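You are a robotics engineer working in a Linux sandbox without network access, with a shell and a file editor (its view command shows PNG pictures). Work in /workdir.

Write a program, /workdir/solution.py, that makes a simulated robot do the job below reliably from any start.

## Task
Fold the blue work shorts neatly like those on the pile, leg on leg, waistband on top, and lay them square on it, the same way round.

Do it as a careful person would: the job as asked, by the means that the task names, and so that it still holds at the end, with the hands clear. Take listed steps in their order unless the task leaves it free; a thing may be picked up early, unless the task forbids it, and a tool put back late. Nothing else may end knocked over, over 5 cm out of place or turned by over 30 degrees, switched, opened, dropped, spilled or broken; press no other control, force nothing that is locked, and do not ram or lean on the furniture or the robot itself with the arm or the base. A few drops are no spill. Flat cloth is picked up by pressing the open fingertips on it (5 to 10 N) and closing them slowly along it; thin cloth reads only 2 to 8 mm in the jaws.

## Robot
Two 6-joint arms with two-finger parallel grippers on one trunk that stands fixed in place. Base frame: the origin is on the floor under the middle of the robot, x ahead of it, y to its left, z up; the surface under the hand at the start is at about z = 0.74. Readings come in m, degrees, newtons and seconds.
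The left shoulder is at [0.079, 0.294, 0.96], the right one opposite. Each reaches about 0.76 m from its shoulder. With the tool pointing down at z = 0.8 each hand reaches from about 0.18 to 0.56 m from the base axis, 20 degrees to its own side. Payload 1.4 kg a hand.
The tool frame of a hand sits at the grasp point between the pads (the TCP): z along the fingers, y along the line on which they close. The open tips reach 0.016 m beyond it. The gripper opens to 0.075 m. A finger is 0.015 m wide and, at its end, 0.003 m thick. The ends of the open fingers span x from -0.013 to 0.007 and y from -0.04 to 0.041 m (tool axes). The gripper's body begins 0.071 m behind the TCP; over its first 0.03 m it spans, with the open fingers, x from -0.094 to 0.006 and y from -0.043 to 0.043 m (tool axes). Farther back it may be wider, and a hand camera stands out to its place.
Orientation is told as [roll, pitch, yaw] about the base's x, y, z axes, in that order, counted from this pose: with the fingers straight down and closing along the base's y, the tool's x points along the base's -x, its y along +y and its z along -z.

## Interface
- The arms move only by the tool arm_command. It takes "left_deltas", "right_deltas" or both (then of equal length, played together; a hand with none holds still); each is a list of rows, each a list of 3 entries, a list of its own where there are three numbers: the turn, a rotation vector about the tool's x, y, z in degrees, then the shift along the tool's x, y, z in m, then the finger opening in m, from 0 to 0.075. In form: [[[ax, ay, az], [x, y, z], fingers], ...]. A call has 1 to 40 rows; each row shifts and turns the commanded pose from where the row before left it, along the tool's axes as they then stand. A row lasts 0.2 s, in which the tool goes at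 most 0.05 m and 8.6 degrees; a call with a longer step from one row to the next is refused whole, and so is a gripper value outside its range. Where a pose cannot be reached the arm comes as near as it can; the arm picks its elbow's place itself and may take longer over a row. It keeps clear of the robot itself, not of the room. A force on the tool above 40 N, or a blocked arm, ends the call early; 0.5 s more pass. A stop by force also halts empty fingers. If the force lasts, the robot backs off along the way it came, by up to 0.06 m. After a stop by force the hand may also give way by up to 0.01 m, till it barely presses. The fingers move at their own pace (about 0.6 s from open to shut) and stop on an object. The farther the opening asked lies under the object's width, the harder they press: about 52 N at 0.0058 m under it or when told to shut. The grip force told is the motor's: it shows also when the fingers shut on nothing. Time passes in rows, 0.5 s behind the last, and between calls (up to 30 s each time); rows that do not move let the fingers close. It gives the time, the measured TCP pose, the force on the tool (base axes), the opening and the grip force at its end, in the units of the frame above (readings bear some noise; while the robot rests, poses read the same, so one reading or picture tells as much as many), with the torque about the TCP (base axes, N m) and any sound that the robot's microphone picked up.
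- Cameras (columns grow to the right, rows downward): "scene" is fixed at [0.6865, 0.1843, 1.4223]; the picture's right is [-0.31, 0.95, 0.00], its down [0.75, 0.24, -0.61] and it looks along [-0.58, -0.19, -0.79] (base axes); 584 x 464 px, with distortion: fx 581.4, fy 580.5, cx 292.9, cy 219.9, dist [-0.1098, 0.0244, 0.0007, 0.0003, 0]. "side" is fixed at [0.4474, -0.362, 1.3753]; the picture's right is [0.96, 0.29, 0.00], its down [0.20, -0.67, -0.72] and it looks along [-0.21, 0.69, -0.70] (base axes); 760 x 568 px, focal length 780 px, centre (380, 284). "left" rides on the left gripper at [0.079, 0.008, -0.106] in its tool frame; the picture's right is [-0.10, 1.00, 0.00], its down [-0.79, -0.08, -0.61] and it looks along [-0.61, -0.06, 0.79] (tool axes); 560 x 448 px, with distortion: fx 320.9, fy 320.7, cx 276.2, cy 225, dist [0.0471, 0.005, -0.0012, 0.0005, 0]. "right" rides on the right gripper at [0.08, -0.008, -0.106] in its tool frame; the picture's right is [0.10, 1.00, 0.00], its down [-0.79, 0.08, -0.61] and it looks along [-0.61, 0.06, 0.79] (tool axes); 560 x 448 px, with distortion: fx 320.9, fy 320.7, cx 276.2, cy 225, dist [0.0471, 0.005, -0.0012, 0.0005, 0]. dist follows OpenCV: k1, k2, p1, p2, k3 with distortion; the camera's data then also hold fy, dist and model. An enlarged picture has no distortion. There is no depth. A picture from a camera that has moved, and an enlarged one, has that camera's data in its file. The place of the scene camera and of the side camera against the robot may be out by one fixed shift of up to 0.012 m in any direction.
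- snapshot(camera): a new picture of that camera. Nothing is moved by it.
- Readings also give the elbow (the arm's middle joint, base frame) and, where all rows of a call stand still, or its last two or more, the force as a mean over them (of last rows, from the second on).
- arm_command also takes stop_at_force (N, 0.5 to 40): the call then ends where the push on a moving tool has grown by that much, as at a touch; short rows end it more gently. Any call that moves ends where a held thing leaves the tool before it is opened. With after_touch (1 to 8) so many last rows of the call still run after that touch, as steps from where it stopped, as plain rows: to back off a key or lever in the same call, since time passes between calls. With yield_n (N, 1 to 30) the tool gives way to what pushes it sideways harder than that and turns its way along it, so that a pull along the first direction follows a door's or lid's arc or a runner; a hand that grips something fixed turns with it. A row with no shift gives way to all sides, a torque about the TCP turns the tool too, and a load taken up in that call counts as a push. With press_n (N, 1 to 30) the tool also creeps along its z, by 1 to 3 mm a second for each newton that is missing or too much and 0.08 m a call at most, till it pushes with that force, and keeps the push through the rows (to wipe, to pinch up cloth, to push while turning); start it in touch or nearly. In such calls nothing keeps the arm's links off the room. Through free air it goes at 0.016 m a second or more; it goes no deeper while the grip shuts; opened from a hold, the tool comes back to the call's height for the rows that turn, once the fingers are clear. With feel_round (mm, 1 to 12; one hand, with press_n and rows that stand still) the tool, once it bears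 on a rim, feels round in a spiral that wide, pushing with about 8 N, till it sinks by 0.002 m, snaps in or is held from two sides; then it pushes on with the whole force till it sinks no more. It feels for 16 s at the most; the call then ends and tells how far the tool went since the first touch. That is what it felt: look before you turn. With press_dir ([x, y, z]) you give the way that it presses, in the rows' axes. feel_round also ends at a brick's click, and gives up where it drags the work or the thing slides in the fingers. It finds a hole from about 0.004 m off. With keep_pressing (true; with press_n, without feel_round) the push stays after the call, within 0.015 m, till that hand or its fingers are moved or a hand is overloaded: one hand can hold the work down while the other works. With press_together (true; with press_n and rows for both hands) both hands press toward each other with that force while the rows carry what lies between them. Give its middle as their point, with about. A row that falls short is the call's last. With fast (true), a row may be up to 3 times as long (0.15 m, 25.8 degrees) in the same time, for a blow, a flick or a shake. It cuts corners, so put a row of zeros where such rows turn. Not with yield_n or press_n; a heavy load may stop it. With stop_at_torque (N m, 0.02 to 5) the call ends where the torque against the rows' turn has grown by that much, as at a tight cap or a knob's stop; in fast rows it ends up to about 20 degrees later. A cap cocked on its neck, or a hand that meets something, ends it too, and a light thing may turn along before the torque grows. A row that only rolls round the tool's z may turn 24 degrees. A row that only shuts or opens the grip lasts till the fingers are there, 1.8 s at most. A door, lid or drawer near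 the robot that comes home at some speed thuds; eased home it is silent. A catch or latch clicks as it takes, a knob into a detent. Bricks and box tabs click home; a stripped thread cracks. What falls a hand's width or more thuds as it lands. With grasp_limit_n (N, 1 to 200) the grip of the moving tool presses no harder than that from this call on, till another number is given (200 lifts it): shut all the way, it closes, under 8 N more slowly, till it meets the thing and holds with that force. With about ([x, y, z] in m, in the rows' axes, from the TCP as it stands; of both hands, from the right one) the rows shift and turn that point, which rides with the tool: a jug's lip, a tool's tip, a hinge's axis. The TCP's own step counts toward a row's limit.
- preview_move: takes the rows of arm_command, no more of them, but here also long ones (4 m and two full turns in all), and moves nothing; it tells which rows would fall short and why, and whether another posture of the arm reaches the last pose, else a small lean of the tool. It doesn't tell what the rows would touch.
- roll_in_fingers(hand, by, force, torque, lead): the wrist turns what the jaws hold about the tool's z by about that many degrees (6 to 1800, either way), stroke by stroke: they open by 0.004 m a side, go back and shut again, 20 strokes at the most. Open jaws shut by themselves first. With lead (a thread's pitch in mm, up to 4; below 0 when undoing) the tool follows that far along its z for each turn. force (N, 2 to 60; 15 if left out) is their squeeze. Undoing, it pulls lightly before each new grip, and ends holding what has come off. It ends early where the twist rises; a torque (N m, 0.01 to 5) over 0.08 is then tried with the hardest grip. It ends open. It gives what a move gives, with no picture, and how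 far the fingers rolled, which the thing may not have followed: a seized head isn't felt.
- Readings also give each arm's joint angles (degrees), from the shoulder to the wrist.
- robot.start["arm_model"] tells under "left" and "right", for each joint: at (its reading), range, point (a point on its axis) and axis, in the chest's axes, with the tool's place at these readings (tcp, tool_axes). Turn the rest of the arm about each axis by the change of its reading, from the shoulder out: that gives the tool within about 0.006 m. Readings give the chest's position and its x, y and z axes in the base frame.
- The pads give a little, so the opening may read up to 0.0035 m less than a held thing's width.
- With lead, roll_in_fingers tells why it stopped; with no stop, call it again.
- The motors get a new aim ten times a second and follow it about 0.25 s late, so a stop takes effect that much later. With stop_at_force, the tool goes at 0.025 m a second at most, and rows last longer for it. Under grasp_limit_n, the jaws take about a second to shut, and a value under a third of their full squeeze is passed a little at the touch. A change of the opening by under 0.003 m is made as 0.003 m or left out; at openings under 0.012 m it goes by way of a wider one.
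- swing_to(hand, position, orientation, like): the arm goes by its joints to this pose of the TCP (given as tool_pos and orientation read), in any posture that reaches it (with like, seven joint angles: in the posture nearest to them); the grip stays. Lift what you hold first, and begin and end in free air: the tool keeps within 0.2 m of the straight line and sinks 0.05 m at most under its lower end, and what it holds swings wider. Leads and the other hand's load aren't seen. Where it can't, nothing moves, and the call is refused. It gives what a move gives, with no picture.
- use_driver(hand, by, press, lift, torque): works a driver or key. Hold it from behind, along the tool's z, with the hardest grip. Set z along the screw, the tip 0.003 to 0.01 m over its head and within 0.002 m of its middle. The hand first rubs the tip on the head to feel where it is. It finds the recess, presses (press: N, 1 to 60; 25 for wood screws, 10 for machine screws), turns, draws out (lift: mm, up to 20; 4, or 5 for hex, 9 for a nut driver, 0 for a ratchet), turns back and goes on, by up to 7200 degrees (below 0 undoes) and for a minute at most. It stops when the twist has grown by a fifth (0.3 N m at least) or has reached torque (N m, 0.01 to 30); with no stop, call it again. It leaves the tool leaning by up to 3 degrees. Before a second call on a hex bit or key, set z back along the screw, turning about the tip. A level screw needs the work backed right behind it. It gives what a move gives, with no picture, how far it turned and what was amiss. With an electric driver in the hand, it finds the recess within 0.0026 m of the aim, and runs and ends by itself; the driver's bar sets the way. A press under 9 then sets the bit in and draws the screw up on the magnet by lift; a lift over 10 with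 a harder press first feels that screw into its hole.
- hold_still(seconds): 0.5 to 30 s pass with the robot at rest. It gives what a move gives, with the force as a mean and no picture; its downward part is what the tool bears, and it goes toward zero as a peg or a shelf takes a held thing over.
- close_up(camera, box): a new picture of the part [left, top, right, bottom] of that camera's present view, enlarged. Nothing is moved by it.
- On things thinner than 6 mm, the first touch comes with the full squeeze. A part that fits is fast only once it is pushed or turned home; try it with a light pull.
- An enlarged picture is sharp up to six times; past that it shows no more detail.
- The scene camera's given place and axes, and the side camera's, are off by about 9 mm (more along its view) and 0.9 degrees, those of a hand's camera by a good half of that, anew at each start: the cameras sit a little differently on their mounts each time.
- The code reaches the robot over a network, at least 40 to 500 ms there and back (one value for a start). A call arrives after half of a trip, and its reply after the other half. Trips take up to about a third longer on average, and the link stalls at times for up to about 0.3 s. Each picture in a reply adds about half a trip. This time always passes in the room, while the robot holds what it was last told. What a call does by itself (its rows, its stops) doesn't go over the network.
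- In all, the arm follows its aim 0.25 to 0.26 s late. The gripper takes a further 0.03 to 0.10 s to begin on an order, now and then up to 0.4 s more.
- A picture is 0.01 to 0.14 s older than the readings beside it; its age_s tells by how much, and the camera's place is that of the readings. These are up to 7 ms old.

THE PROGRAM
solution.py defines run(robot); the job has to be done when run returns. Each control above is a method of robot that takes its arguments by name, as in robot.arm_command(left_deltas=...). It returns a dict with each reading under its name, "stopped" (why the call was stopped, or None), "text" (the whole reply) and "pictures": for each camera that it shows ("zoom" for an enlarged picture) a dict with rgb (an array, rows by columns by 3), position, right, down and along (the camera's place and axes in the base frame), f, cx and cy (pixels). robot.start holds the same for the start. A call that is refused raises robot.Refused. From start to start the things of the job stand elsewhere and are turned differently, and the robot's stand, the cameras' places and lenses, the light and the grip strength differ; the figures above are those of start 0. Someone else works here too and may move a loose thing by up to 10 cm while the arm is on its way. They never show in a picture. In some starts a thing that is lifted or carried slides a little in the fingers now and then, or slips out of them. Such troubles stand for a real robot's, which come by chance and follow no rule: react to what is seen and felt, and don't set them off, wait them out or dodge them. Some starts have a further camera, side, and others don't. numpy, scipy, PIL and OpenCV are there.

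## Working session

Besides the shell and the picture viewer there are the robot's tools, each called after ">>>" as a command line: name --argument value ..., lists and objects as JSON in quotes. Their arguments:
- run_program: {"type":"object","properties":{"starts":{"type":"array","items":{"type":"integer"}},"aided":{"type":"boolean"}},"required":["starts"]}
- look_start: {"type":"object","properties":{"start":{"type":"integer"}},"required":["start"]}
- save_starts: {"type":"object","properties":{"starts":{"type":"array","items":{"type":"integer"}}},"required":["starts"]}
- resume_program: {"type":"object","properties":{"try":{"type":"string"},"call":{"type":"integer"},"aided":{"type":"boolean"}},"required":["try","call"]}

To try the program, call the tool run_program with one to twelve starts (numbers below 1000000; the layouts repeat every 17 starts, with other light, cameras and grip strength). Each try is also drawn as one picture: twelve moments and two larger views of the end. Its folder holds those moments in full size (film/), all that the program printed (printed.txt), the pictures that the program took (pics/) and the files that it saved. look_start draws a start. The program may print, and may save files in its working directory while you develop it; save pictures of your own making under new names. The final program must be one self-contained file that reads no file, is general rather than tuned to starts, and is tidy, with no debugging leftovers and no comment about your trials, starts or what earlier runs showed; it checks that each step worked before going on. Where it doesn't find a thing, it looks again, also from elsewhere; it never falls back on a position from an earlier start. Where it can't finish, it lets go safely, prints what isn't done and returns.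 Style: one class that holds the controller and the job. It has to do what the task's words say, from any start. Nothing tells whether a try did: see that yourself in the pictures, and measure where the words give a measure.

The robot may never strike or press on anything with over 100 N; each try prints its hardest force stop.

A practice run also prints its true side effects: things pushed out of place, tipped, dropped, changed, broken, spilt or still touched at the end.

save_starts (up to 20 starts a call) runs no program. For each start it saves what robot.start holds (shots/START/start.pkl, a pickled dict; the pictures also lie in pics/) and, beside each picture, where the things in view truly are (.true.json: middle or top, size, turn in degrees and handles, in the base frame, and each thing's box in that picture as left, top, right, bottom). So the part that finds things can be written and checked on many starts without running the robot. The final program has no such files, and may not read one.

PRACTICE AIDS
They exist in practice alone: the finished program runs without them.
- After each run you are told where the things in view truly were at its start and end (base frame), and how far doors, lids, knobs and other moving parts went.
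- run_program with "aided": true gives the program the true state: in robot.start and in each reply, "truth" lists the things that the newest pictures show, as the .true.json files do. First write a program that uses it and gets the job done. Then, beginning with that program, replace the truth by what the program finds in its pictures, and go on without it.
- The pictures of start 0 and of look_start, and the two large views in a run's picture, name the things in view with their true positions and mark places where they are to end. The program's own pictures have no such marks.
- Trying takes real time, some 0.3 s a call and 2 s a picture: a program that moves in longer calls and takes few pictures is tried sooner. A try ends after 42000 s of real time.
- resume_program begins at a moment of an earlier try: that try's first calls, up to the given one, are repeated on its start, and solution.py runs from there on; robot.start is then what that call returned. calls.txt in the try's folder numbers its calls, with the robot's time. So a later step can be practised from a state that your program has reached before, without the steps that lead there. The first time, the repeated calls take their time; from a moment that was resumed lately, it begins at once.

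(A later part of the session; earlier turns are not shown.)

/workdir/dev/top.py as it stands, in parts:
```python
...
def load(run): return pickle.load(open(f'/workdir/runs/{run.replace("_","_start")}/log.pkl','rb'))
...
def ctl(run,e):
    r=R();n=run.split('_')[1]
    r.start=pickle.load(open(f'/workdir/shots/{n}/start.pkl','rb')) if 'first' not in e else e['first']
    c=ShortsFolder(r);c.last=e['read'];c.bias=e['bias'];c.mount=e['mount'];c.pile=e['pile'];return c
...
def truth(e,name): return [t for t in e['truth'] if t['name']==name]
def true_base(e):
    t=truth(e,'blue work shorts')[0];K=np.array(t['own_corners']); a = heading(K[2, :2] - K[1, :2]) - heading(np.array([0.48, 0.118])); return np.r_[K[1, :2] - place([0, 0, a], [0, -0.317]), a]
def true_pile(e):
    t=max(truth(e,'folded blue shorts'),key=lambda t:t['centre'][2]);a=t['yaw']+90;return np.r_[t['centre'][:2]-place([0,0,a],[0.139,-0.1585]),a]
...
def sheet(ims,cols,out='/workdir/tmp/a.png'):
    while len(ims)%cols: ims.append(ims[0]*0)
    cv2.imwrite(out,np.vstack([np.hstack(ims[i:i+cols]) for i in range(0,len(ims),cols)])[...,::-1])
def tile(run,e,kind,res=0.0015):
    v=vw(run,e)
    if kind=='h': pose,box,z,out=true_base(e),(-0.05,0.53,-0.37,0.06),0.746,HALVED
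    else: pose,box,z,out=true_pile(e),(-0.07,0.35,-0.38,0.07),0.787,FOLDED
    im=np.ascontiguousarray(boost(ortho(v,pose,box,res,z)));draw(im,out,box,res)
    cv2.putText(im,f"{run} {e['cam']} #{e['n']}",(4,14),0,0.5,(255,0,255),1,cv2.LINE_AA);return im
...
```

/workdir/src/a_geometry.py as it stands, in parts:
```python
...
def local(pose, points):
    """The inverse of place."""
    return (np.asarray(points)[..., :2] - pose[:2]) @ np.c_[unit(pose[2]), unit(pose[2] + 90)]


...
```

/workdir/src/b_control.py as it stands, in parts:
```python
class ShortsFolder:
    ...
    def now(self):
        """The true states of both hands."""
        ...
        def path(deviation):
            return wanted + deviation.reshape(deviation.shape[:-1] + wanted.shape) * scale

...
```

>>> run_program --starts '[6,9,13,0,5,8,11,3,15,14,4,1]' --aided true

```text
start 6: the program ran to its end; ended at 85 s after 61 calls; force stops 0; side effects: none; picture: runs/016_start6/film.png
truly, at the start (base frame, m): blue work shorts middle [0.533, 0.09, 0.743], its own corners (two of the hem, then the upper outer ends) [[0.295, 0.407, 0.746], [0.295, -0.227, 0.746], [0.775, -0.108, 0.747], [0.774, 0.285, 0.751]], the middle of its top edge [0.775, 0.09, 0.742], 100% lying open; folded blue shorts middle [0.426, -0.422, 0.764], turned -90.0 degrees; folded blue shorts middle [0.432, -0.416, 0.748], turned -93.0 degrees
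truly, at the end (base frame, m): blue work shorts middle [0.494, 0.087, 0.742], its own corners (two of the hem, then the upper outer ends) [[0.275, 0.411, 0.743], [0.234, -0.209, 0.741], [0.721, -0.128, 0.745], [0.748, 0.266, 0.75]], the middle of its top edge [0.736, 0.071, 0.742], 100% lying open; folded blue shorts middle [0.426, -0.422, 0.764], turned -90.0 degrees; folded blue shorts middle [0.432, -0.416, 0.748], turned -93.0 degrees; yellow duster middle [0.442, 0.558, 0.756], its own corners [[0.471, 0.53, 0.743], [0.443, 0.424, 0.741], [0.367, 0.576, 0.766], [0.503, 0.657, 0.741]], 28% lying open
Not done: the shorts can't be drawn into reach
{'SLANT': 25, 'SLACK': (0.02, 0.08)} t=84 hems [-12 674] [-53  54] waist [434 135] [461 530] neck [449 334] box [-53  54] [434 135] [461 530] [-12 674] top 0.757

start 9: the program ran to its end; ended at 91 s after 53 calls; force stops 0; side effects: none; picture: runs/016_start9/film.png
truly, at the start (base frame, m): blue work shorts middle [0.483, 0.09, 0.743], its own corners (two of the hem, then the upper outer ends) [[0.245, 0.407, 0.746], [0.245, -0.227, 0.746], [0.725, -0.108, 0.747], [0.724, 0.285, 0.751]], the middle of its top edge [0.725, 0.09, 0.742], 100% lying open; folded blue shorts middle [0.404, -0.414, 0.764], turned -85.0 degrees; folded blue shorts middle [0.409, -0.408, 0.748], turned -88.0 degrees
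truly, at the end (base frame, m): blue work shorts middle [0.464, 0.087, 0.742], its own corners (two of the hem, then the upper outer ends) [[0.242, 0.409, 0.743], [0.207, -0.214, 0.743], [0.693, -0.126, 0.745], [0.716, 0.268, 0.75]], the middle of its top edge [0.705, 0.073, 0.742], 100% lying open; folded blue shorts middle [0.404, -0.414, 0.764], turned -85.0 degrees; folded blue shorts middle [0.409, -0.408, 0.748], turned -88.0 degrees; yellow duster middle [0.392, 0.558, 0.756], its own corners [[0.421, 0.53, 0.743], [0.393, 0.424, 0.741], [0.318, 0.576, 0.766], [0.453, 0.657, 0.741]], 28% lying open
Not done: the shorts can't be drawn into reach
{'SLANT': 18, 'SLACK': (0.02, 0.13)} t=89 hems [ 49 675] [-40  58] waist [452 103] [509 494] neck [481 300] box [-40  58] [452 103] [509 494] [ 49 675] top 0.757

start 13: the program ran to its end; ended at 76 s after 54 calls; force stops 0; side effects: none; picture: runs/016_start13/film.png
truly, at the start (base frame, m): blue work shorts middle [0.483, -0.11, 0.743], its own corners (two of the hem, then the upper outer ends) [[0.245, 0.207, 0.746], [0.245, -0.427, 0.746], [0.725, -0.308, 0.747], [0.724, 0.085, 0.751]], the middle of its top edge [0.725, -0.11, 0.742], 100% lying open; yellow duster middle [0.392, 0.358, 0.756], its own corners [[0.421, 0.33, 0.743], [0.393, 0.224, 0.741], [0.318, 0.376, 0.766], [0.453, 0.457, 0.741]], 28% lying open
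truly, at the end (base frame, m): blue work shorts middle [0.465, -0.107, 0.742], its own corners (two of the hem, then the upper outer ends) [[0.206, 0.193, 0.744], [0.245, -0.429, 0.742], [0.718, -0.291, 0.745], [0.691, 0.102, 0.75]], the middle of its top edge [0.705, -0.092, 0.742], 100% lying open; yellow duster middle [0.392, 0.358, 0.756], its own corners [[0.421, 0.33, 0.743], [0.393, 0.224, 0.741], [0.318, 0.376, 0.766], [0.453, 0.457, 0.741]], 28% lying open; folded blue shorts middle [0.425, -0.615, 0.764], turned -86.0 degrees; red sealant bottle middle [0.253, 0.544, 0.775], turned 22.0 degrees; folded blue shorts middle [0.43, -0.609, 0.748], turned -89.0 degrees; purple threadlocker bottle middle [0.253, 0.602, 0.775], turned 22.0 degrees; black caddy middle [0.435, 0.66, 0.753], turned 0.0 degrees; yellow oil bottle middle [0.253, 0.66, 0.779], turned 22.0 degrees; green primer bottle middle [0.253, 0.718, 0.777], turned 22.0 degrees
Not done: the shorts can't be drawn into reach
{'SLANT': 28, 'SLACK': (0.05, 0.08), 'TOW': -118} t=76 hems [-23 663] [-28  40] waist [454 144] [454 538] neck [455 344] box [-23 663] [-28  40] [454 144] [454 538] top 0.757

start 0: the program ran to its end; ended at 181 s after 161 calls; force stops 0; side effects: none; picture: runs/016_start0/film.png
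truly, at the start (base frame, m): blue work shorts middle [0.433, 0.09, 0.743], its own corners (two of the hem, then the upper outer ends) [[0.195, 0.407, 0.746], [0.195, -0.227, 0.746], [0.675, -0.108, 0.747], [0.674, 0.285, 0.751]], the middle of its top edge [0.675, 0.09, 0.742], 100% lying open; yellow duster middle [0.342, 0.558, 0.756], its own corners [[0.371, 0.53, 0.743], [0.343, 0.424, 0.741], [0.267, 0.576, 0.766], [0.403, 0.657, 0.741]], 28% lying open; folded blue shorts middle [0.419, -0.413, 0.764], turned -84.0 degrees; folded blue shorts middle [0.424, -0.407, 0.748], turned -87.0 degrees
truly, at the end (base frame, m): blue work shorts middle [0.398, -0.387, 0.781], its own corners (two of the hem, then the upper outer ends) [[0.408, -0.527, 0.773], [0.491, -0.522, 0.777], [0.566, -0.417, 0.773], [0.558, -0.44, 0.789]], the middle of its top edge [0.544, -0.247, 0.797], 32% lying open; folded blue shorts middle [0.419, -0.414, 0.764], turned -84.0 degrees; folded blue shorts middle [0.424, -0.407, 0.748], turned -87.0 degrees; yellow duster middle [0.342, 0.558, 0.756], its own corners [[0.371, 0.53, 0.743], [0.343, 0.424, 0.741], [0.267, 0.576, 0.766], [0.403, 0.657, 0.741]], 28% lying open
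{'SLANT': 35, 'SLACK': (0.02, 0.13), 'WAIST_SPOT': 0.415} t=181 hems [ 116 -270] [ 199 -273] waist [ 285 -177] [ 275 -199] neck [281  -5] box [14  5] [  11 -297] [ 275 -199] [282   1] top 0.807

start 5: the program ran to its end; ended at 209 s after 163 calls; force stops 0; side effects: none; picture: runs/016_start5/film.png
truly, at the start (base frame, m): blue work shorts middle [0.433, 0.09, 0.743], its own corners (two of the hem, then the upper outer ends) [[0.195, 0.407, 0.746], [0.195, -0.227, 0.746], [0.675, -0.108, 0.747], [0.674, 0.285, 0.751]], the middle of its top edge [0.675, 0.09, 0.742], 100% lying open; folded blue shorts middle [0.342, -0.403, 0.764], turned -84.0 degrees; folded blue shorts middle [0.347, -0.396, 0.748], turned -87.0 degrees; yellow duster middle [0.342, 0.558, 0.756], its own corners [[0.371, 0.53, 0.743], [0.343, 0.424, 0.741], [0.267, 0.576, 0.766], [0.403, 0.657, 0.741]], 28% lying open
truly, at the end (base frame, m): blue work shorts middle [0.322, -0.384, 0.781], its own corners (two of the hem, then the upper outer ends) [[0.371, -0.539, 0.773], [0.42, -0.524, 0.779], [0.494, -0.426, 0.775], [0.471, -0.434, 0.799]], the middle of its top edge [0.475, -0.252, 0.796], 32% lying open; folded blue shorts middle [0.342, -0.403, 0.764], turned -84.0 degrees; folded blue shorts middle [0.347, -0.396, 0.748], turned -87.0 degrees; yellow duster middle [0.342, 0.558, 0.756], its own corners [[0.371, 0.53, 0.743], [0.343, 0.424, 0.741], [0.267, 0.576, 0.766], [0.403, 0.657, 0.741]], 28% lying open
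{'SLANT': 12, 'SLACK': (0.05, 0.05)} t=208 hems [ 154 -297] [ 204 -287] waist [ 288 -197] [ 264 -203] neck [287 -22] box [17 -4] [  -5 -287] [ 204 -287] [289 -16] top 0.808

start 8: the program ran to its end; ended at 280 s after 163 calls; force stops 0; side effects: none; picture: runs/016_start8/film.png
truly, at the start (base frame, m): blue work shorts middle [0.433, 0.04, 0.743], its own corners (two of the hem, then the upper outer ends) [[0.195, 0.357, 0.746], [0.195, -0.277, 0.746], [0.675, -0.158, 0.747], [0.674, 0.235, 0.751]], the middle of its top edge [0.675, 0.04, 0.742], 100% lying open; yellow duster middle [0.342, 0.508, 0.756], its own corners [[0.371, 0.48, 0.743], [0.343, 0.374, 0.741], [0.268, 0.526, 0.766], [0.403, 0.607, 0.741]], 28% lying open; folded blue shorts middle [0.416, -0.457, 0.764], turned -93.0 degrees; folded blue shorts middle [0.422, -0.451, 0.748], turned -95.0 degrees
truly, at the end (base frame, m): blue work shorts middle [0.395, -0.428, 0.781], its own corners (two of the hem, then the upper outer ends) [[0.383, -0.578, 0.774], [0.463, -0.598, 0.774], [0.568, -0.442, 0.775], [0.552, -0.485, 0.787]], the middle of its top edge [0.543, -0.289, 0.785], 33% lying open; folded blue shorts middle [0.416, -0.457, 0.764], turned -93.0 degrees; folded blue shorts middle [0.422, -0.451, 0.748], turned -95.0 degrees; yellow duster middle [0.342, 0.508, 0.756], its own corners [[0.371, 0.48, 0.743], [0.343, 0.374, 0.741], [0.268, 0.526, 0.766], [0.403, 0.607, 0.741]], 28% lying open
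{'SLANT': 35, 'SLACK': (0.02, 0.08), 'WAIST_SPOT': 0.415} t=277 hems [ 112 -281] [ 193 -297] waist [ 290 -136] [ 276 -179] neck [257  16] box [ 8 -3] [   0 -299] [ 193 -297] [255  30] top 0.810

start 11: the program ran to its end; ended at 175 s after 149 calls; force stops 0; side effects: none; picture: runs/016_start11/film.png
truly, at the start (base frame, m): blue work shorts middle [0.433, -0.01, 0.743], its own corners (two of the hem, then the upper outer ends) [[0.195, 0.307, 0.746], [0.195, -0.327, 0.746], [0.675, -0.208, 0.747], [0.674, 0.185, 0.751]], the middle of its top edge [0.675, -0.01, 0.742], 100% lying open; yellow duster middle [0.342, 0.458, 0.756], its own corners [[0.371, 0.43, 0.743], [0.343, 0.324, 0.741], [0.268, 0.476, 0.766], [0.403, 0.557, 0.741]], 28% lying open; folded blue shorts middle [0.394, -0.508, 0.764], turned -94.0 degrees; folded blue shorts middle [0.4, -0.502, 0.748], turned -97.0 degrees
truly, at the end (base frame, m): blue work shorts middle [0.378, -0.479, 0.781], its own corners (two of the hem, then the upper outer ends) [[0.359, -0.629, 0.773], [0.44, -0.647, 0.779], [0.536, -0.533, 0.774], [0.527, -0.545, 0.795]], the middle of its top edge [0.54, -0.353, 0.794], 32% lying open; folded blue shorts middle [0.394, -0.508, 0.764], turned -94.0 degrees; folded blue shorts middle [0.4, -0.502, 0.748], turned -97.0 degrees; yellow duster middle [0.342, 0.458, 0.756], its own corners [[0.371, 0.43, 0.743], [0.343, 0.324, 0.741], [0.268, 0.476, 0.766], [0.403, 0.557, 0.741]], 28% lying open
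{'SLANT': 35, 'SLACK': (0.05, 0.13), 'STROKE_GAP': 0.006} t=174 hems [ 113 -282] [ 195 -294] waist [ 282 -174] [ 274 -186] neck [274   6] box [  -1 -294] [ 195 -294] [273  11] [ 2 -8] top 0.801

start 3: the program ran to its end; ended at 248 s after 153 calls; force stops 0; side effects: none; picture: runs/016_start3/film.png
truly, at the start (base frame, m): blue work shorts middle [0.433, -0.01, 0.743], its own corners (two of the hem, then the upper outer ends) [[0.195, 0.307, 0.746], [0.195, -0.327, 0.746], [0.675, -0.208, 0.747], [0.674, 0.185, 0.751]], the middle of its top edge [0.675, -0.01, 0.742], 100% lying open; yellow duster middle [0.342, 0.458, 0.756], its own corners [[0.371, 0.43, 0.743], [0.343, 0.324, 0.741], [0.267, 0.476, 0.766], [0.403, 0.557, 0.741]], 28% lying open
truly, at the end (base frame, m): blue work shorts middle [0.307, -0.476, 0.781], its own corners (two of the hem, then the upper outer ends) [[0.327, -0.615, 0.773], [0.403, -0.624, 0.776], [0.473, -0.496, 0.774], [0.468, -0.512, 0.794]], the middle of its top edge [0.44, -0.323, 0.786], 32% lying open; folded blue shorts middle [0.329, -0.509, 0.764], turned -86.0 degrees; folded blue shorts middle [0.334, -0.503, 0.748], turned -89.0 degrees; yellow duster middle [0.342, 0.458, 0.756], its own corners [[0.371, 0.43, 0.743], [0.343, 0.324, 0.741], [0.267, 0.476, 0.766], [0.403, 0.557, 0.741]], 28% lying open; red sealant bottle middle [0.203, 0.644, 0.775], turned 22.0 degrees
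{'SLANT': 25, 'SLACK': (0.02, 0.05), 'STROKE_GAP': 0.002} t=245 hems [ 130 -264] [ 205 -278] waist [ 284 -156] [ 277 -171] neck [263  19] box [ 7 -6] [   4 -284] [ 205 -278] [263  24] top 0.803

start 15: the program ran to its end; ended at 241 s after 150 calls; force stops 0; side effects: none; picture: runs/016_start15/film.png
truly, at the start (base frame, m): blue work shorts middle [0.433, -0.01, 0.743], its own corners (two of the hem, then the upper outer ends) [[0.195, 0.307, 0.746], [0.195, -0.327, 0.746], [0.675, -0.208, 0.747], [0.674, 0.185, 0.751]], the middle of its top edge [0.675, -0.01, 0.742], 100% lying open; yellow duster middle [0.342, 0.458, 0.756], its own corners [[0.371, 0.43, 0.743], [0.343, 0.324, 0.741], [0.268, 0.476, 0.766], [0.403, 0.557, 0.741]], 28% lying open; folded blue shorts middle [0.33, -0.514, 0.764], turned -93.0 degrees; folded blue shorts middle [0.336, -0.509, 0.748], turned -96.0 degrees
truly, at the end (base frame, m): blue work shorts middle [0.306, -0.492, 0.781], its own corners (two of the hem, then the upper outer ends) [[0.285, -0.665, 0.765], [0.368, -0.664, 0.774], [0.477, -0.524, 0.774], [0.465, -0.532, 0.793]], the middle of its top edge [0.464, -0.351, 0.793], 33% lying open; folded blue shorts middle [0.33, -0.514, 0.764], turned -93.0 degrees; folded blue shorts middle [0.336, -0.509, 0.748], turned -96.0 degrees; yellow duster middle [0.342, 0.458, 0.756], its own corners [[0.371, 0.43, 0.743], [0.343, 0.324, 0.741], [0.268, 0.476, 0.766], [0.403, 0.557, 0.741]], 28% lying open
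{'SLANT': 28, 'SLACK': (0.08, 0.17), 'WAIST_SPOT': 0.445, 'WAIST_YAW': -10} t=238 hems [ 102 -312] [ 185 -306] waist [ 286 -161] [ 275 -169] neck [264  11] box [  7 -19] [   7 -317] [ 185 -306] [264  18] top 0.817

start 14: the program ran to its end; ended at 179 s after 153 calls; force stops 0; side effects: none; picture: runs/016_start14/film.png
truly, at the start (base frame, m): blue work shorts middle [0.433, -0.06, 0.743], its own corners (two of the hem, then the upper outer ends) [[0.195, 0.257, 0.746], [0.195, -0.377, 0.746], [0.675, -0.258, 0.747], [0.674, 0.135, 0.751]], the middle of its top edge [0.675, -0.06, 0.742], 100% lying open; yellow duster middle [0.342, 0.408, 0.756], its own corners [[0.371, 0.38, 0.743], [0.343, 0.274, 0.741], [0.267, 0.426, 0.766], [0.403, 0.507, 0.741]], 28% lying open; folded blue shorts middle [0.383, -0.551, 0.764], turned -85.0 degrees; folded blue shorts middle [0.387, -0.544, 0.748], turned -87.0 degrees
truly, at the end (base frame, m): blue work shorts middle [0.353, -0.524, 0.781], its own corners (two of the hem, then the upper outer ends) [[0.431, -0.681, 0.776], [0.453, -0.661, 0.78], [0.52, -0.562, 0.775], [0.508, -0.573, 0.795]], the middle of its top edge [0.498, -0.385, 0.796], 32% lying open; folded blue shorts middle [0.382, -0.551, 0.764], turned -85.0 degrees; yellow duster middle [0.342, 0.408, 0.756], its own corners [[0.371, 0.38, 0.743], [0.343, 0.274, 0.741], [0.267, 0.426, 0.766], [0.403, 0.507, 0.741]], 28% lying open; folded blue shorts middle [0.387, -0.544, 0.748], turned -87.0 degrees
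{'SLANT': 28, 'SLACK': (0.02, 0.08), 'LAY_LEAN': 35} t=178 hems [ 176 -292] [ 200 -274] waist [ 276 -181] [ 263 -191] neck [269  -3] box [-3  4] [  -1 -284] [ 200 -274] [269   1] top 0.800

start 4: the program ran to its end; ended at 204 s after 153 calls; force stops 0; side effects: none; picture: runs/016_start4/film.png
truly, at the start (base frame, m): blue work shorts middle [0.433, -0.11, 0.743], its own corners (two of the hem, then the upper outer ends) [[0.195, 0.207, 0.746], [0.195, -0.427, 0.746], [0.675, -0.308, 0.747], [0.674, 0.085, 0.751]], the middle of its top edge [0.675, -0.11, 0.742], 100% lying open; yellow duster middle [0.342, 0.358, 0.756], its own corners [[0.371, 0.33, 0.743], [0.343, 0.224, 0.741], [0.268, 0.376, 0.766], [0.403, 0.457, 0.741]], 28% lying open; folded blue shorts middle [0.406, -0.617, 0.764], turned -92.0 degrees; folded blue shorts middle [0.411, -0.611, 0.748], turned -94.0 degrees
truly, at the end (base frame, m): blue work shorts middle [0.37, -0.58, 0.78], its own corners (two of the hem, then the upper outer ends) [[0.438, -0.752, 0.774], [0.464, -0.745, 0.778], [0.525, -0.602, 0.774], [0.527, -0.612, 0.797]], the middle of its top edge [0.493, -0.427, 0.769], 31% lying open; folded blue shorts middle [0.406, -0.617, 0.764], turned -92.0 degrees; folded blue shorts middle [0.411, -0.611, 0.748], turned -94.0 degrees; yellow duster middle [0.342, 0.358, 0.756], its own corners [[0.371, 0.33, 0.743], [0.343, 0.224, 0.741], [0.268, 0.376, 0.766], [0.403, 0.457, 0.741]], 28% lying open; red sealant bottle middle [0.203, 0.544, 0.775], turned 22.0 degrees; black caddy middle [0.385, 0.66, 0.753], turned 0.0 degrees; purple threadlocker bottle middle [0.203, 0.602, 0.775], turned 22.0 degrees; yellow oil bottle middle [0.203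, 0.66, 0.779], turned 22.0 degrees
{'SLANT': 33, 'SLACK': (0.05, 0.13)} t=203 hems [ 176 -292] [ 201 -284] waist [ 257 -139] [ 260 -149] neck [219  34] box [-29 -14] [   1 -283] [ 201 -284] [219  35] top 0.806

start 1: the program ran to its end; ended at 221 s after 151 calls; force stops 0; side effects: none; picture: runs/016_start1/film.png
truly, at the start (base frame, m): blue work shorts middle [0.433, -0.11, 0.743], its own corners (two of the hem, then the upper outer ends) [[0.195, 0.207, 0.746], [0.195, -0.427, 0.746], [0.675, -0.308, 0.747], [0.674, 0.085, 0.751]], the middle of its top edge [0.675, -0.11, 0.742], 100% lying open; yellow duster middle [0.342, 0.358, 0.756], its own corners [[0.371, 0.33, 0.743], [0.343, 0.224, 0.741], [0.268, 0.376, 0.766], [0.403, 0.457, 0.741]], 28% lying open; folded blue shorts middle [0.328, -0.615, 0.764], turned -89.0 degrees; folded blue shorts middle [0.333, -0.609, 0.748], turned -91.0 degrees
truly, at the end (base frame, m): blue work shorts middle [0.299, -0.585, 0.78], its own corners (two of the hem, then the upper outer ends) [[0.325, -0.714, 0.774], [0.393, -0.744, 0.774], [0.46, -0.612, 0.774], [0.458, -0.627, 0.787]], the middle of its top edge [0.431, -0.434, 0.794], 32% lying open; folded blue shorts middle [0.328, -0.615, 0.764], turned -89.0 degrees; folded blue shorts middle [0.333, -0.609, 0.748], turned -91.0 degrees; yellow duster middle [0.342, 0.358, 0.756], its own corners [[0.371, 0.33, 0.743], [0.343, 0.224, 0.741], [0.268, 0.376, 0.766], [0.403, 0.457, 0.741]], 28% lying open; red sealant bottle middle [0.203, 0.544, 0.775], turned 22.0 degrees; black caddy middle [0.385, 0.66, 0.753], turned 0.0 degrees; purple threadlocker bottle middle [0.203, 0.602, 0.775], turned 22.0 degrees; yellow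 oil bottle middle [0.203, 0.66, 0.779], turned 22.0 degrees
{'SLANT': 20, 'SLACK': (0.0, 0.08), 'TOW': -130, 'WAIST_SPOT': 0.415} t=219 hems [ 134 -257] [ 202 -289] waist [ 271 -158] [ 269 -173] neck [245  21] box [-16 -12] [   3 -287] [ 202 -289] [244  25] top 0.798
```

```bash
cd /workdir && OMP_NUM_THREADS=1 python3 dev/top.py h 0.0017 6 016 0,5,8,11,3,15,14,4,1 find_halved:scene:0 find_halved:scene:1 && cp tmp/a.png tmp/b.png; OMP_NUM_THREADS=1 python3 dev/top.py p 0.0014 5 016 0,5,8,11,3,15,14,4,1 run:right:-1; for s in 0 5 8 11 3 15 14 4 1; do echo $s $(grep "take \[" runs/016_start$s/log.txt) $(grep "find<find_halved" runs/016_start$s/log.txt | sed 's/.*corners//'); done; for s in 6 13; do grep "draw_near" runs/016_start$s/log.txt | cut -c1-220 | head -12; done
```

```text
0 take [0.088 0.29 ] take [0.419 0.182] [ 0.074 -0.235] [ 0.467 -0.222] neck [ 0.476 -0.028] top 0.779 [ 0.035 -0.355] [ 0.469 -0.226] neck [ 0.476 -0.032] top 0.765
5 take [0.081 0.293] take [0.435 0.173] [ 0.023 -0.29 ] [ 0.46 -0.184] neck [ 0.478 -0.01 ] top 0.779 [ 0.015 -0.325] [ 0.46 -0.195] neck [ 0.475 -0.014] top 0.771
8 take [0.075 0.297] take [0.416 0.182] [ 0.044 -0.269] [ 0.465 -0.212] neck [ 0.477 -0.018] top 0.781 [ 0.033 -0.334] [ 0.47 -0.221] neck [ 0.476 -0.027] top 0.772
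11 take [0.093 0.3 ] take [0.431 0.173] [ 0.074 -0.251] [ 0.469 -0.201] neck [ 0.479 -0.012] top 0.782 [ 0.029 -0.35 ] [ 0.472 -0.21 ] neck [ 0.479 -0.016] top 0.765
3 take [0.066 0.299] take [0.432 0.171] [ 0.037 -0.259] [ 0.468 -0.198] neck [ 0.478 -0.01 ] top 0.774 [ 0.026 -0.352] [ 0.471 -0.213] neck [ 0.478 -0.021] top 0.766
15 take [0.082 0.294] take [0.449 0.163] [ 0.064 -0.238] [ 0.471 -0.175] neck [ 0.478 -0.011] top 0.776 [ 0.025 -0.348] [ 0.471 -0.195] neck [ 0.475 -0.019] top 0.769
14 take [0.083 0.29 ] take [0.431 0.172] [ 0.072 -0.244] [ 0.468 -0.2 ] neck [ 0.479 -0.011] top 0.778 [ 0.021 -0.342] [ 0.47 -0.215] neck [ 0.478 -0.022] top 0.765
4 take [0.067 0.294] take [0.433 0.172] [ 0.061 -0.297] [ 0.468 -0.199] neck [ 0.48 -0.011] top 0.770 [ 0.017 -0.331] [ 0.469 -0.205] neck [ 0.479 -0.014] top 0.768
1 take [0.073 0.294] take [0.418 0.181] [ 0.085 -0.292] [ 0.469 -0.205] neck [ 0.48 -0.011] top 0.770 [ 0.023 -0.345] [ 0.473 -0.214] neck [ 0.477 -0.021] top 0.766
#18 draw_near<fold_leg_on_leg t=30 w=75 | l [0.363 0.259 0.783] [-75.  -0.  10.] F[-1.  0.  2.] w0.0751 | r [ 0.367 -0.076  0.785] [75. -0. 10.] F[-0. -0.  2.] w0.0751 
#19 touch<draw_near t=31 w=77 | l [0.365 0.261 0.751] [-75.  -0.  10.] F[-1.  0.  2.] w0.0751 
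#20 touch<draw_near t=32 w=102 | l [0.365 0.262 0.746] [-75.  -0.  10.] F[-1.  0.  2.] w0.0751 
#21 touch<draw_near t=33 w=130 | l [0.364 0.262 0.742] [-75.  -0.  10.] F[-0. -0.  1.] w0.0751 
#22 touch<draw_near t=34 w=190 | l [0.364 0.262 0.74 ] [-75.  -0.  10.] F[1. 0. 5.] w0.0751 
#23 touch<draw_near t=36 w=258 | r [ 0.365 -0.076  0.751] [75.  0. 10.] F[1. 0. 2.] w0.0751 
#24 touch<draw_near t=37 w=310 | r [ 0.364 -0.077  0.747] [75.  0. 10.] F[ 0. -1.  2.] w0.0751 
#25 touch<draw_near t=38 w=361 | r [ 0.364 -0.077  0.744] [75.  0. 10.] F[-0. -1.  7.] w0.0751 
#26 draw_near<fold_leg_on_leg t=40 w=450 | l [0.342 0.261 0.743] [-76.   8.  12.] F[ 6.  0. 21.] w0.0741 | r [ 0.328 -0.068  0.746] [76. -6. 12.] F[ 7. -4. 22.] w0.0741 
    tight draw_near<fold_leg_on_leg<run [8, 3] 0.002
#27 draw_near<fold_leg_on_leg t=44 w=499 | l [0.417 0.371 0.965] [-75.   1.  21.] F[-4. -1. -2.] w0.0751 | r [ 0.362 -0.387  0.97 ] [47. 14. 24.] F[-4.  3. -3.] w0.0751 
#28 draw_near<fold_leg_on_leg t=45 w=502 | l [0.43  0.369 0.998] [-78.   9.  24.] F[5. 1. 2.] w0.0751 | r [ 0.369 -0.379  0.98 ] [49. 10. 30.] F[ 2.  0. -1.] w0.0751 
#18 draw_near<fold_leg_on_leg t=30 w=75 | l [0.31  0.056 0.784] [-76.  -0.  10.] F[-0.  0.  2.] w0.0749 | r [ 0.313 -0.277  0.785] [76.  0. 11.] F[ 1. -1.  2.] w0.0749 
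#19 touch<draw_near t=31 w=77 | l [0.311 0.061 0.75 ] [-75.  -0.  10.] F[-1.  0.  2.] w0.0749 
#20 touch<draw_near t=32 w=105 | l [0.311 0.061 0.746] [-75.  -0.  10.] F[ 0. -0.  2.] w0.0749 
#21 touch<draw_near t=33 w=131 | l [0.311 0.061 0.743] [-75.  -0.  10.] F[-0.  2.  1.] w0.0749 
#22 touch<draw_near t=35 w=188 | l [0.311 0.061 0.741] [-75.  -0.  10.] F[-1.  0.  7.] w0.0749 
#23 touch<draw_near t=36 w=254 | r [ 0.31  -0.28   0.748] [75. -0. 10.] F[-2.  1.  2.] w0.0749 
#24 touch<draw_near t=37 w=311 | r [ 0.309 -0.28   0.747] [75.  0. 10.] F[-1.  0.  2.] w0.0749 
#25 draw_near<fold_leg_on_leg t=39 w=388 | l [0.289 0.055 0.743] [-76.   5.  12.] F[ 8.  2. 22.] w0.0742 | r [ 0.264 -0.281  0.741] [75. -0. 10.] F[ 3. -1. -2.] w0.0749 
#26 draw_near<fold_leg_on_leg t=43 w=436 | l [0.423 0.379 0.978] [-77.   3.  22.] F[-4. -2. -3.] w0.0749 | r [ 0.368 -0.381  0.98 ] [49. 10. 30.] F[-4.  3. -3.] w0.0749 
    fit@30 find<draw_near [ 0.23  -0.119  2.214] from [ 0.195 -0.11  -0.081] seen 0.93 bare 0.01 | true base [ 0.237 -0.111  1.322] corners [-0.008  0.31 ] [0.473 0.195] neck [0.476 0.   ] top 0.757
#31 draw_near<fold_leg_on_leg t=48 w=450 | l [0.291 0.052 0.785] [-76.  -0.  10.] F[0. 0. 2.] w0.0749 | r [ 0.307 -0.283  0.784] [75.  0. 11.] F[-0. -1.  0.] w0.0749 
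#32 touch<draw_near t=49 w=453 | l [0.294 0.054 0.75 ] [-75.  -0.  10.] F[ 0. -2.  1.] w0.0749 
```

View /workdir/tmp/b.png

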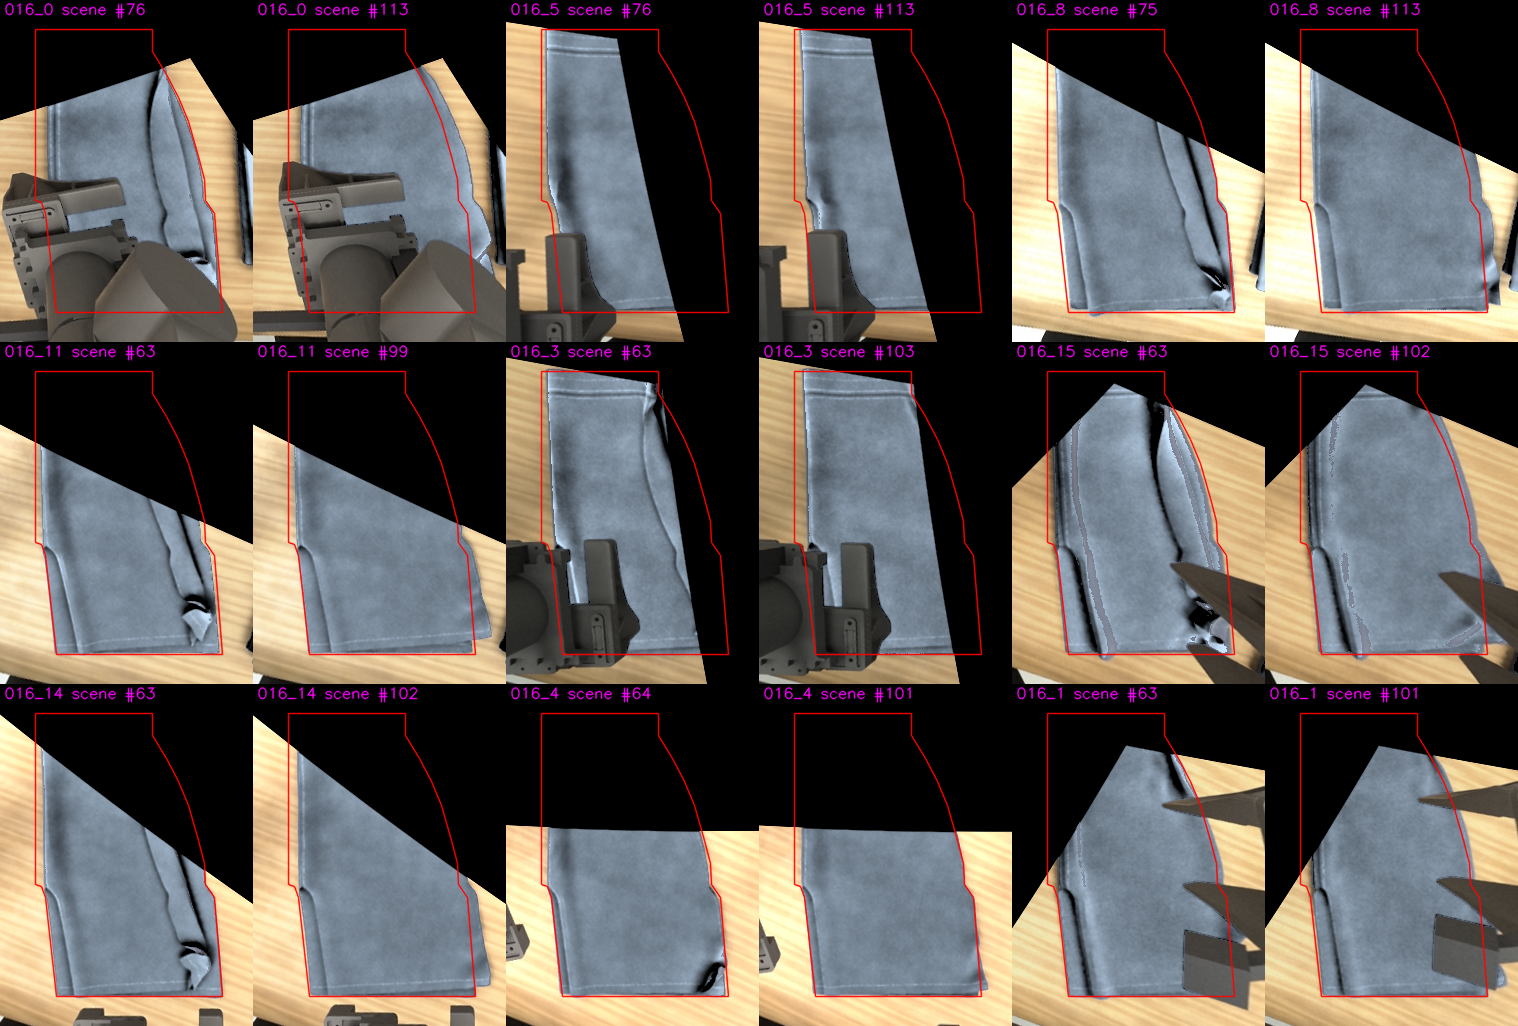

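View /workdir/tmp/a.png

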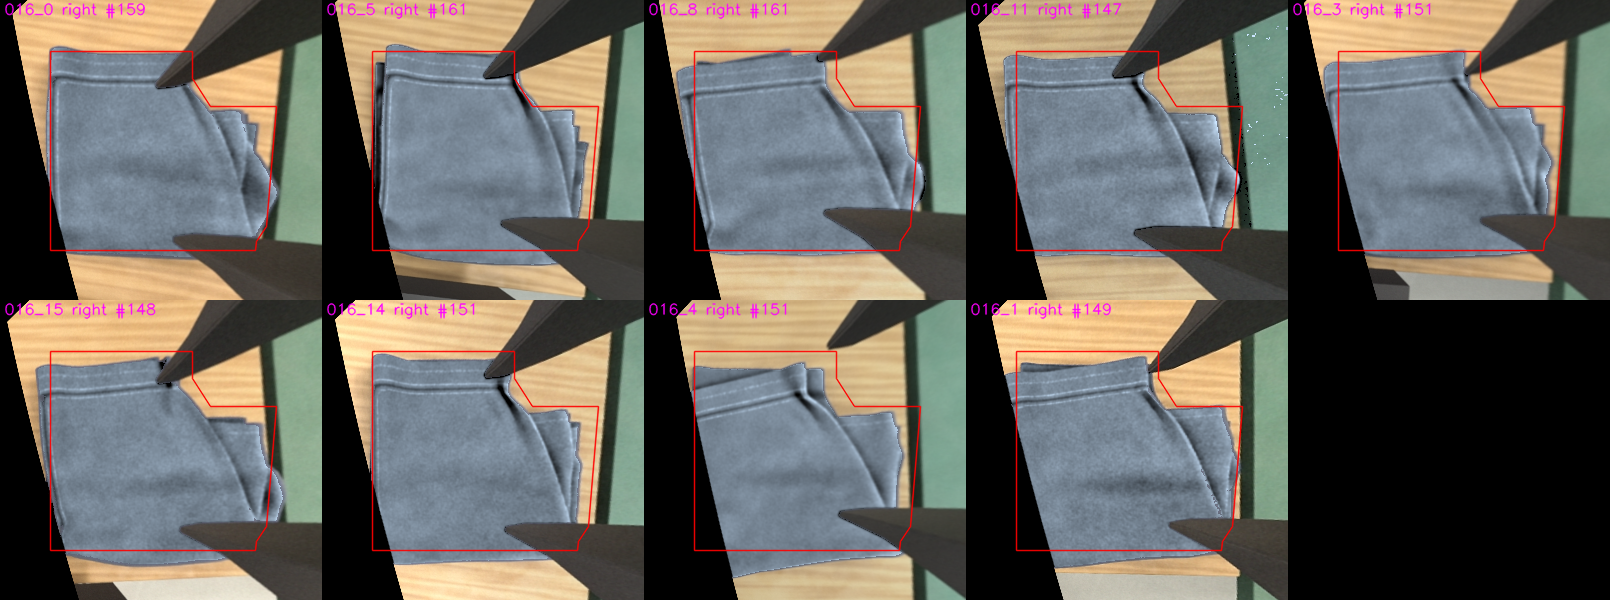

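```bash
cd /workdir && cat > dev/laydat.py <<'EOF'
import sys,re;sys.path.insert(0,'/workdir/dev')
from top import *
np.set_printoptions(suppress=True,precision=0,linewidth=200)
num=lambda t:np.array([float(x) for x in re.findall(r'-?[\d.]+(?:e-?\d+)?',t)])
for s in sys.argv[2].split(','):
    run=f'{sys.argv[1]}_{s}';L=load(run);p=true_pile(L[-1]);T=open(f'/workdir/runs/{sys.argv[1]}_start{s}/log.txt').read().split('\n')
    l=num([l for l in T if 'landing [' in l][0]);rel=lambda q,p=p:np.r_[1000*local(p,q),q[2]-p[2]].round(1)
    e=[e for e in L if 'take_across' in e['tag']][-1];b=true_base(e);h=num([l for l in T if 'fit@' in l and 'find<find_halved' in l][-1].split('halved')[1].split('from')[0])
    print(s,'pile err',rel(l[3:6]),'landing',rel(l[:3]),'halved fit',rel(h,b),'held',1000*num([l for l in T if 'take_across [' in l][0]))
    n0=[e for e in L if 'take_across' in e['tag']][-1]['n'];E=[e for e in L if e['cam']=='scene' and e['n']>n0]
    for e in [E[int(i)] for i in (sys.argv[3] if len(sys.argv)>3 else '013')]:
        S=ctl(run,e).now();t=truth(e,'blue work shorts')[0];f=lambda k:','.join(map(str,np.r_[1000*local(p,k),1000*(k[2]-0.772)].round().astype(int)))
        print('  L',f(S[0]),'%.0f'%S[0,5],'R',f(S[1]),'neck',f(t['neck']),'waist',*map(f,t['own_corners'][2:]),'hems',*map(f,t['own_corners'][:2]))
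EOF
OMP_NUM_THREADS=1 python3 dev/laydat.py 016 0,5,8,11,3,15,14,4,1
```

```text
0 pile err [ 2.  6. -2.] landing [ 2.  6. -2.] halved fit [ -5. -29.   2.] held [ 202.  -31.  200. -254.]
  L 237,109,247 70 R 335,-45,379 neck 341,19,30 waist 390,-112,121 420,-109,151 hems 307,-111,241 414,-135,238
  L 25,-29,21 35 R 19,-251,21 neck 281,-6,27 waist 285,-176,0 275,-199,17 hems 116,-270,1 199,-273,6
  L 23,-23,84 35 R 19,-251,21 neck 281,-6,26 waist 285,-177,1 274,-200,17 hems 116,-270,1 199,-273,6
5 pile err [ 2.  3. -2.] landing [ 2.  3. -2.] halved fit [ -1. -21.   1.] held [ 203.  -32.  199. -255.]
  L 320,24,298 67 R 358,-191,345 neck 380,-14,48 waist 373,-181,70 403,-173,106 hems 323,-256,194 376,-258,160
  L 32,-35,24 48 R 16,-253,20 neck 287,-24,28 waist 288,-197,3 263,-202,28 hems 154,-297,1 204,-286,7
  L 15,-15,78 46 R 16,-253,20 neck 287,-23,24 waist 288,-198,3 263,-202,28 hems 154,-297,1 204,-287,7
8 pile err [ 6.  1. -1.] landing [ 6.  1. -1.] halved fit [ 7. -6. -2.] held [ 203.  -33.  199. -254.]
  L 238,108,247 70 R 337,-39,373 neck 331,41,36 waist 368,-99,96 407,-101,146 hems 286,-70,239 313,-148,233
  L 30,-34,23 38 R 29,-255,21 neck 257,17,14 waist 290,-136,3 276,-179,15 hems 113,-280,2 193,-296,2
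  L 19,-23,75 36 R 29,-255,21 neck 257,16,13 waist 290,-136,2 276,-180,15 hems 112,-281,2 193,-297,2
11 pile err [ 1.  8. -1.] landing [ 1.  8. -1.] halved fit [ -1. -15.   1.] held [ 204.  -34.  201. -257.]
  L 233,114,252 72 R 337,-36,381 neck 328,25,30 waist 379,-115,128 419,-94,151 hems 285,-91,251 433,-93,240
  L 28,-29,24 48 R 24,-249,19 neck 274,6,22 waist 282,-174,2 274,-186,24 hems 113,-282,1 195,-294,7
  L 19,-19,78 47 R 24,-249,19 neck 274,6,22 waist 281,-174,2 274,-186,24 hems 113,-282,1 195,-294,7
3 pile err [ 0. -2. -0.] landing [14. 22.  0.] halved fit [ -1. -25.   1.] held [ 204.  -33.  200. -256.]
  L 291,107,272 62 R 376,-74,371 neck 358,46,34 waist 398,-109,100 432,-106,125 hems 353,-143,233 429,-164,216
  L 49,-16,26 55 R 39,-235,20 neck 278,34,-15 waist 301,-137,-5 297,-150,21 hems 144,-248,1 219,-259,4
  L 45,1,80 53 R 23,-258,23 neck 263,19,15 waist 285,-156,2 277,-171,22 hems 130,-264,1 205,-278,5
15 pile err [-6.  3. -1.] landing [-6.  3. -1.] halved fit [ 6.  2. -2.] held [ 203.  -33.  200. -255.]
  L 257,92,265 69 R 348,-81,376 neck 334,27,41 waist 373,-127,100 403,-110,124 hems 303,-146,246 436,-167,243
  L 24,-32,24 56 R 17,-255,22 neck 263,10,25 waist 287,-161,2 275,-168,22 hems 103,-311,-6 186,-306,3
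  L 21,-25,83 55 R 17,-255,22 neck 264,10,22 waist 286,-161,2 275,-169,22 hems 102,-312,-7 185,-306,3
14 pile err [ 0.  1. -1.] landing [15. 26. -0.] halved fit [  0. -18.   0.] held [ 202.  -33.  199. -255.]
  L 277,119,268 71 R 369,-55,374 neck 356,47,37 waist 399,-107,115 426,-98,136 hems 334,-136,235 429,-146,226
  L 40,-8,28 65 R 39,-230,20 neck 290,27,6 waist 298,-155,-2 287,-164,23 hems 180,-283,8 220,-249,4
  L 34,-2,84 65 R 17,-258,21 neck 269,-3,25 waist 275,-181,3 263,-191,23 hems 176,-292,5 199,-273,10
4 pile err [-3.  4. -0.] landing [ 54. 112.   4.] halved fit [ 5.  1. -1.] held [ 203.  -34.  199. -254.]
  L 285,235,258 78 R 397,87,374 neck 365,166,38 waist 422,12,126 455,34,140 hems 407,-20,250 476,-5,240
  L 78,81,15 60 R 96,-141,18 neck 298,135,-14 waist 311,-51,-30 334,-48,-11 hems 215,-188,1 264,-180,7
  L 77,83,82 60 R 20,-252,21 neck 219,33,-4 waist 257,-139,2 260,-149,26 hems 177,-292,2 201,-283,6
1 pile err [-0. -8. -0.] landing [38. 68.  6.] halved fit [ 2. -6. -1.] held [ 205.  -35.  200. -255.]
  L 324,164,285 78 R 416,-20,361 neck 394,127,52 waist 433,-45,101 469,-33,120 hems 384,-102,222 459,-122,213
  L 68,38,20 63 R 91,-181,20 neck 304,100,-14 waist 322,-87,-30 332,-92,-12 hems 198,-199,1 268,-213,3
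  L 61,41,87 63 R 24,-260,24 neck 245,21,21 waist 271,-158,2 269,-173,15 hems 134,-257,2 202,-288,2
```

```bash
cd /workdir && python3 - <<'EOF'
import sys;sys.path.insert(0,'dev')
from top import *
ims=[]
for s in (11,14,3):
    run=f'016_{s}';L=load(run)
    E=[e for e in L if 'smooth_edge' in e['tag'] and 'find' not in e['tag'] and e['cam']=='right']
    for e in [E[-1]]+[[e for e in L if 'find_halved' in e['tag'] and e['cam']==c][-1] for c in('right','left','side')]:
        ims.append(tile(run,e,'h',0.0014))
    for e in [e for e in L if e['cam']=='scene' and ('smooth' in e['tag'])][:6]:
        b=true_base(e);t=truth(e,'blue work shorts')[0];print(s,e['n'],*[np.r_[1000*local(b,k),1000*k[2]-740].round() for k in (t['own_corners'][0],t['own_corners'][3],t['neck'])])
sheet(ims,4)
EOF
```

```text
11 73 [  85. -292.   40.] [ 472. -210.   21.] [479. -16.  20.]
11 80 [  85. -293.   40.] [ 472. -210.   21.] [479. -16.  20.]
11 83 [  85. -293.   40.] [ 472. -210.   21.] [479. -16.  19.]
11 92 [  29. -350.    6.] [ 472. -210.   21.] [479. -16.  19.]
11 95 [  29. -350.    6.] [ 472. -210.   21.] [479. -16.  19.]
14 74 [  83. -284.   37.] [ 469. -215.   19.] [478. -22.  22.]
14 82 [  82. -286.   38.] [ 470. -215.   19.] [478. -22.  23.]
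14 85 [  82. -286.   38.] [ 469. -215.   19.] [478. -22.  23.]
14 95 [  21. -342.    4.] [ 470. -215.   19.] [478. -22.  23.]
14 98 [  21. -342.    4.] [ 470. -215.   19.] [478. -22.  23.]
3 75 [  53. -327.   38.] [ 470. -213.   18.] [477. -21.  23.]
3 83 [  46. -337.   36.] [ 471. -213.   18.] [478. -22.  23.]
3 86 [  46. -337.   36.] [ 471. -213.   18.] [478. -21.  23.]
3 96 [  26. -352.    4.] [ 471. -213.   18.] [478. -21.  23.]
3 99 [  26. -352.    4.] [ 471. -213.   18.] [478. -21.  23.]
```

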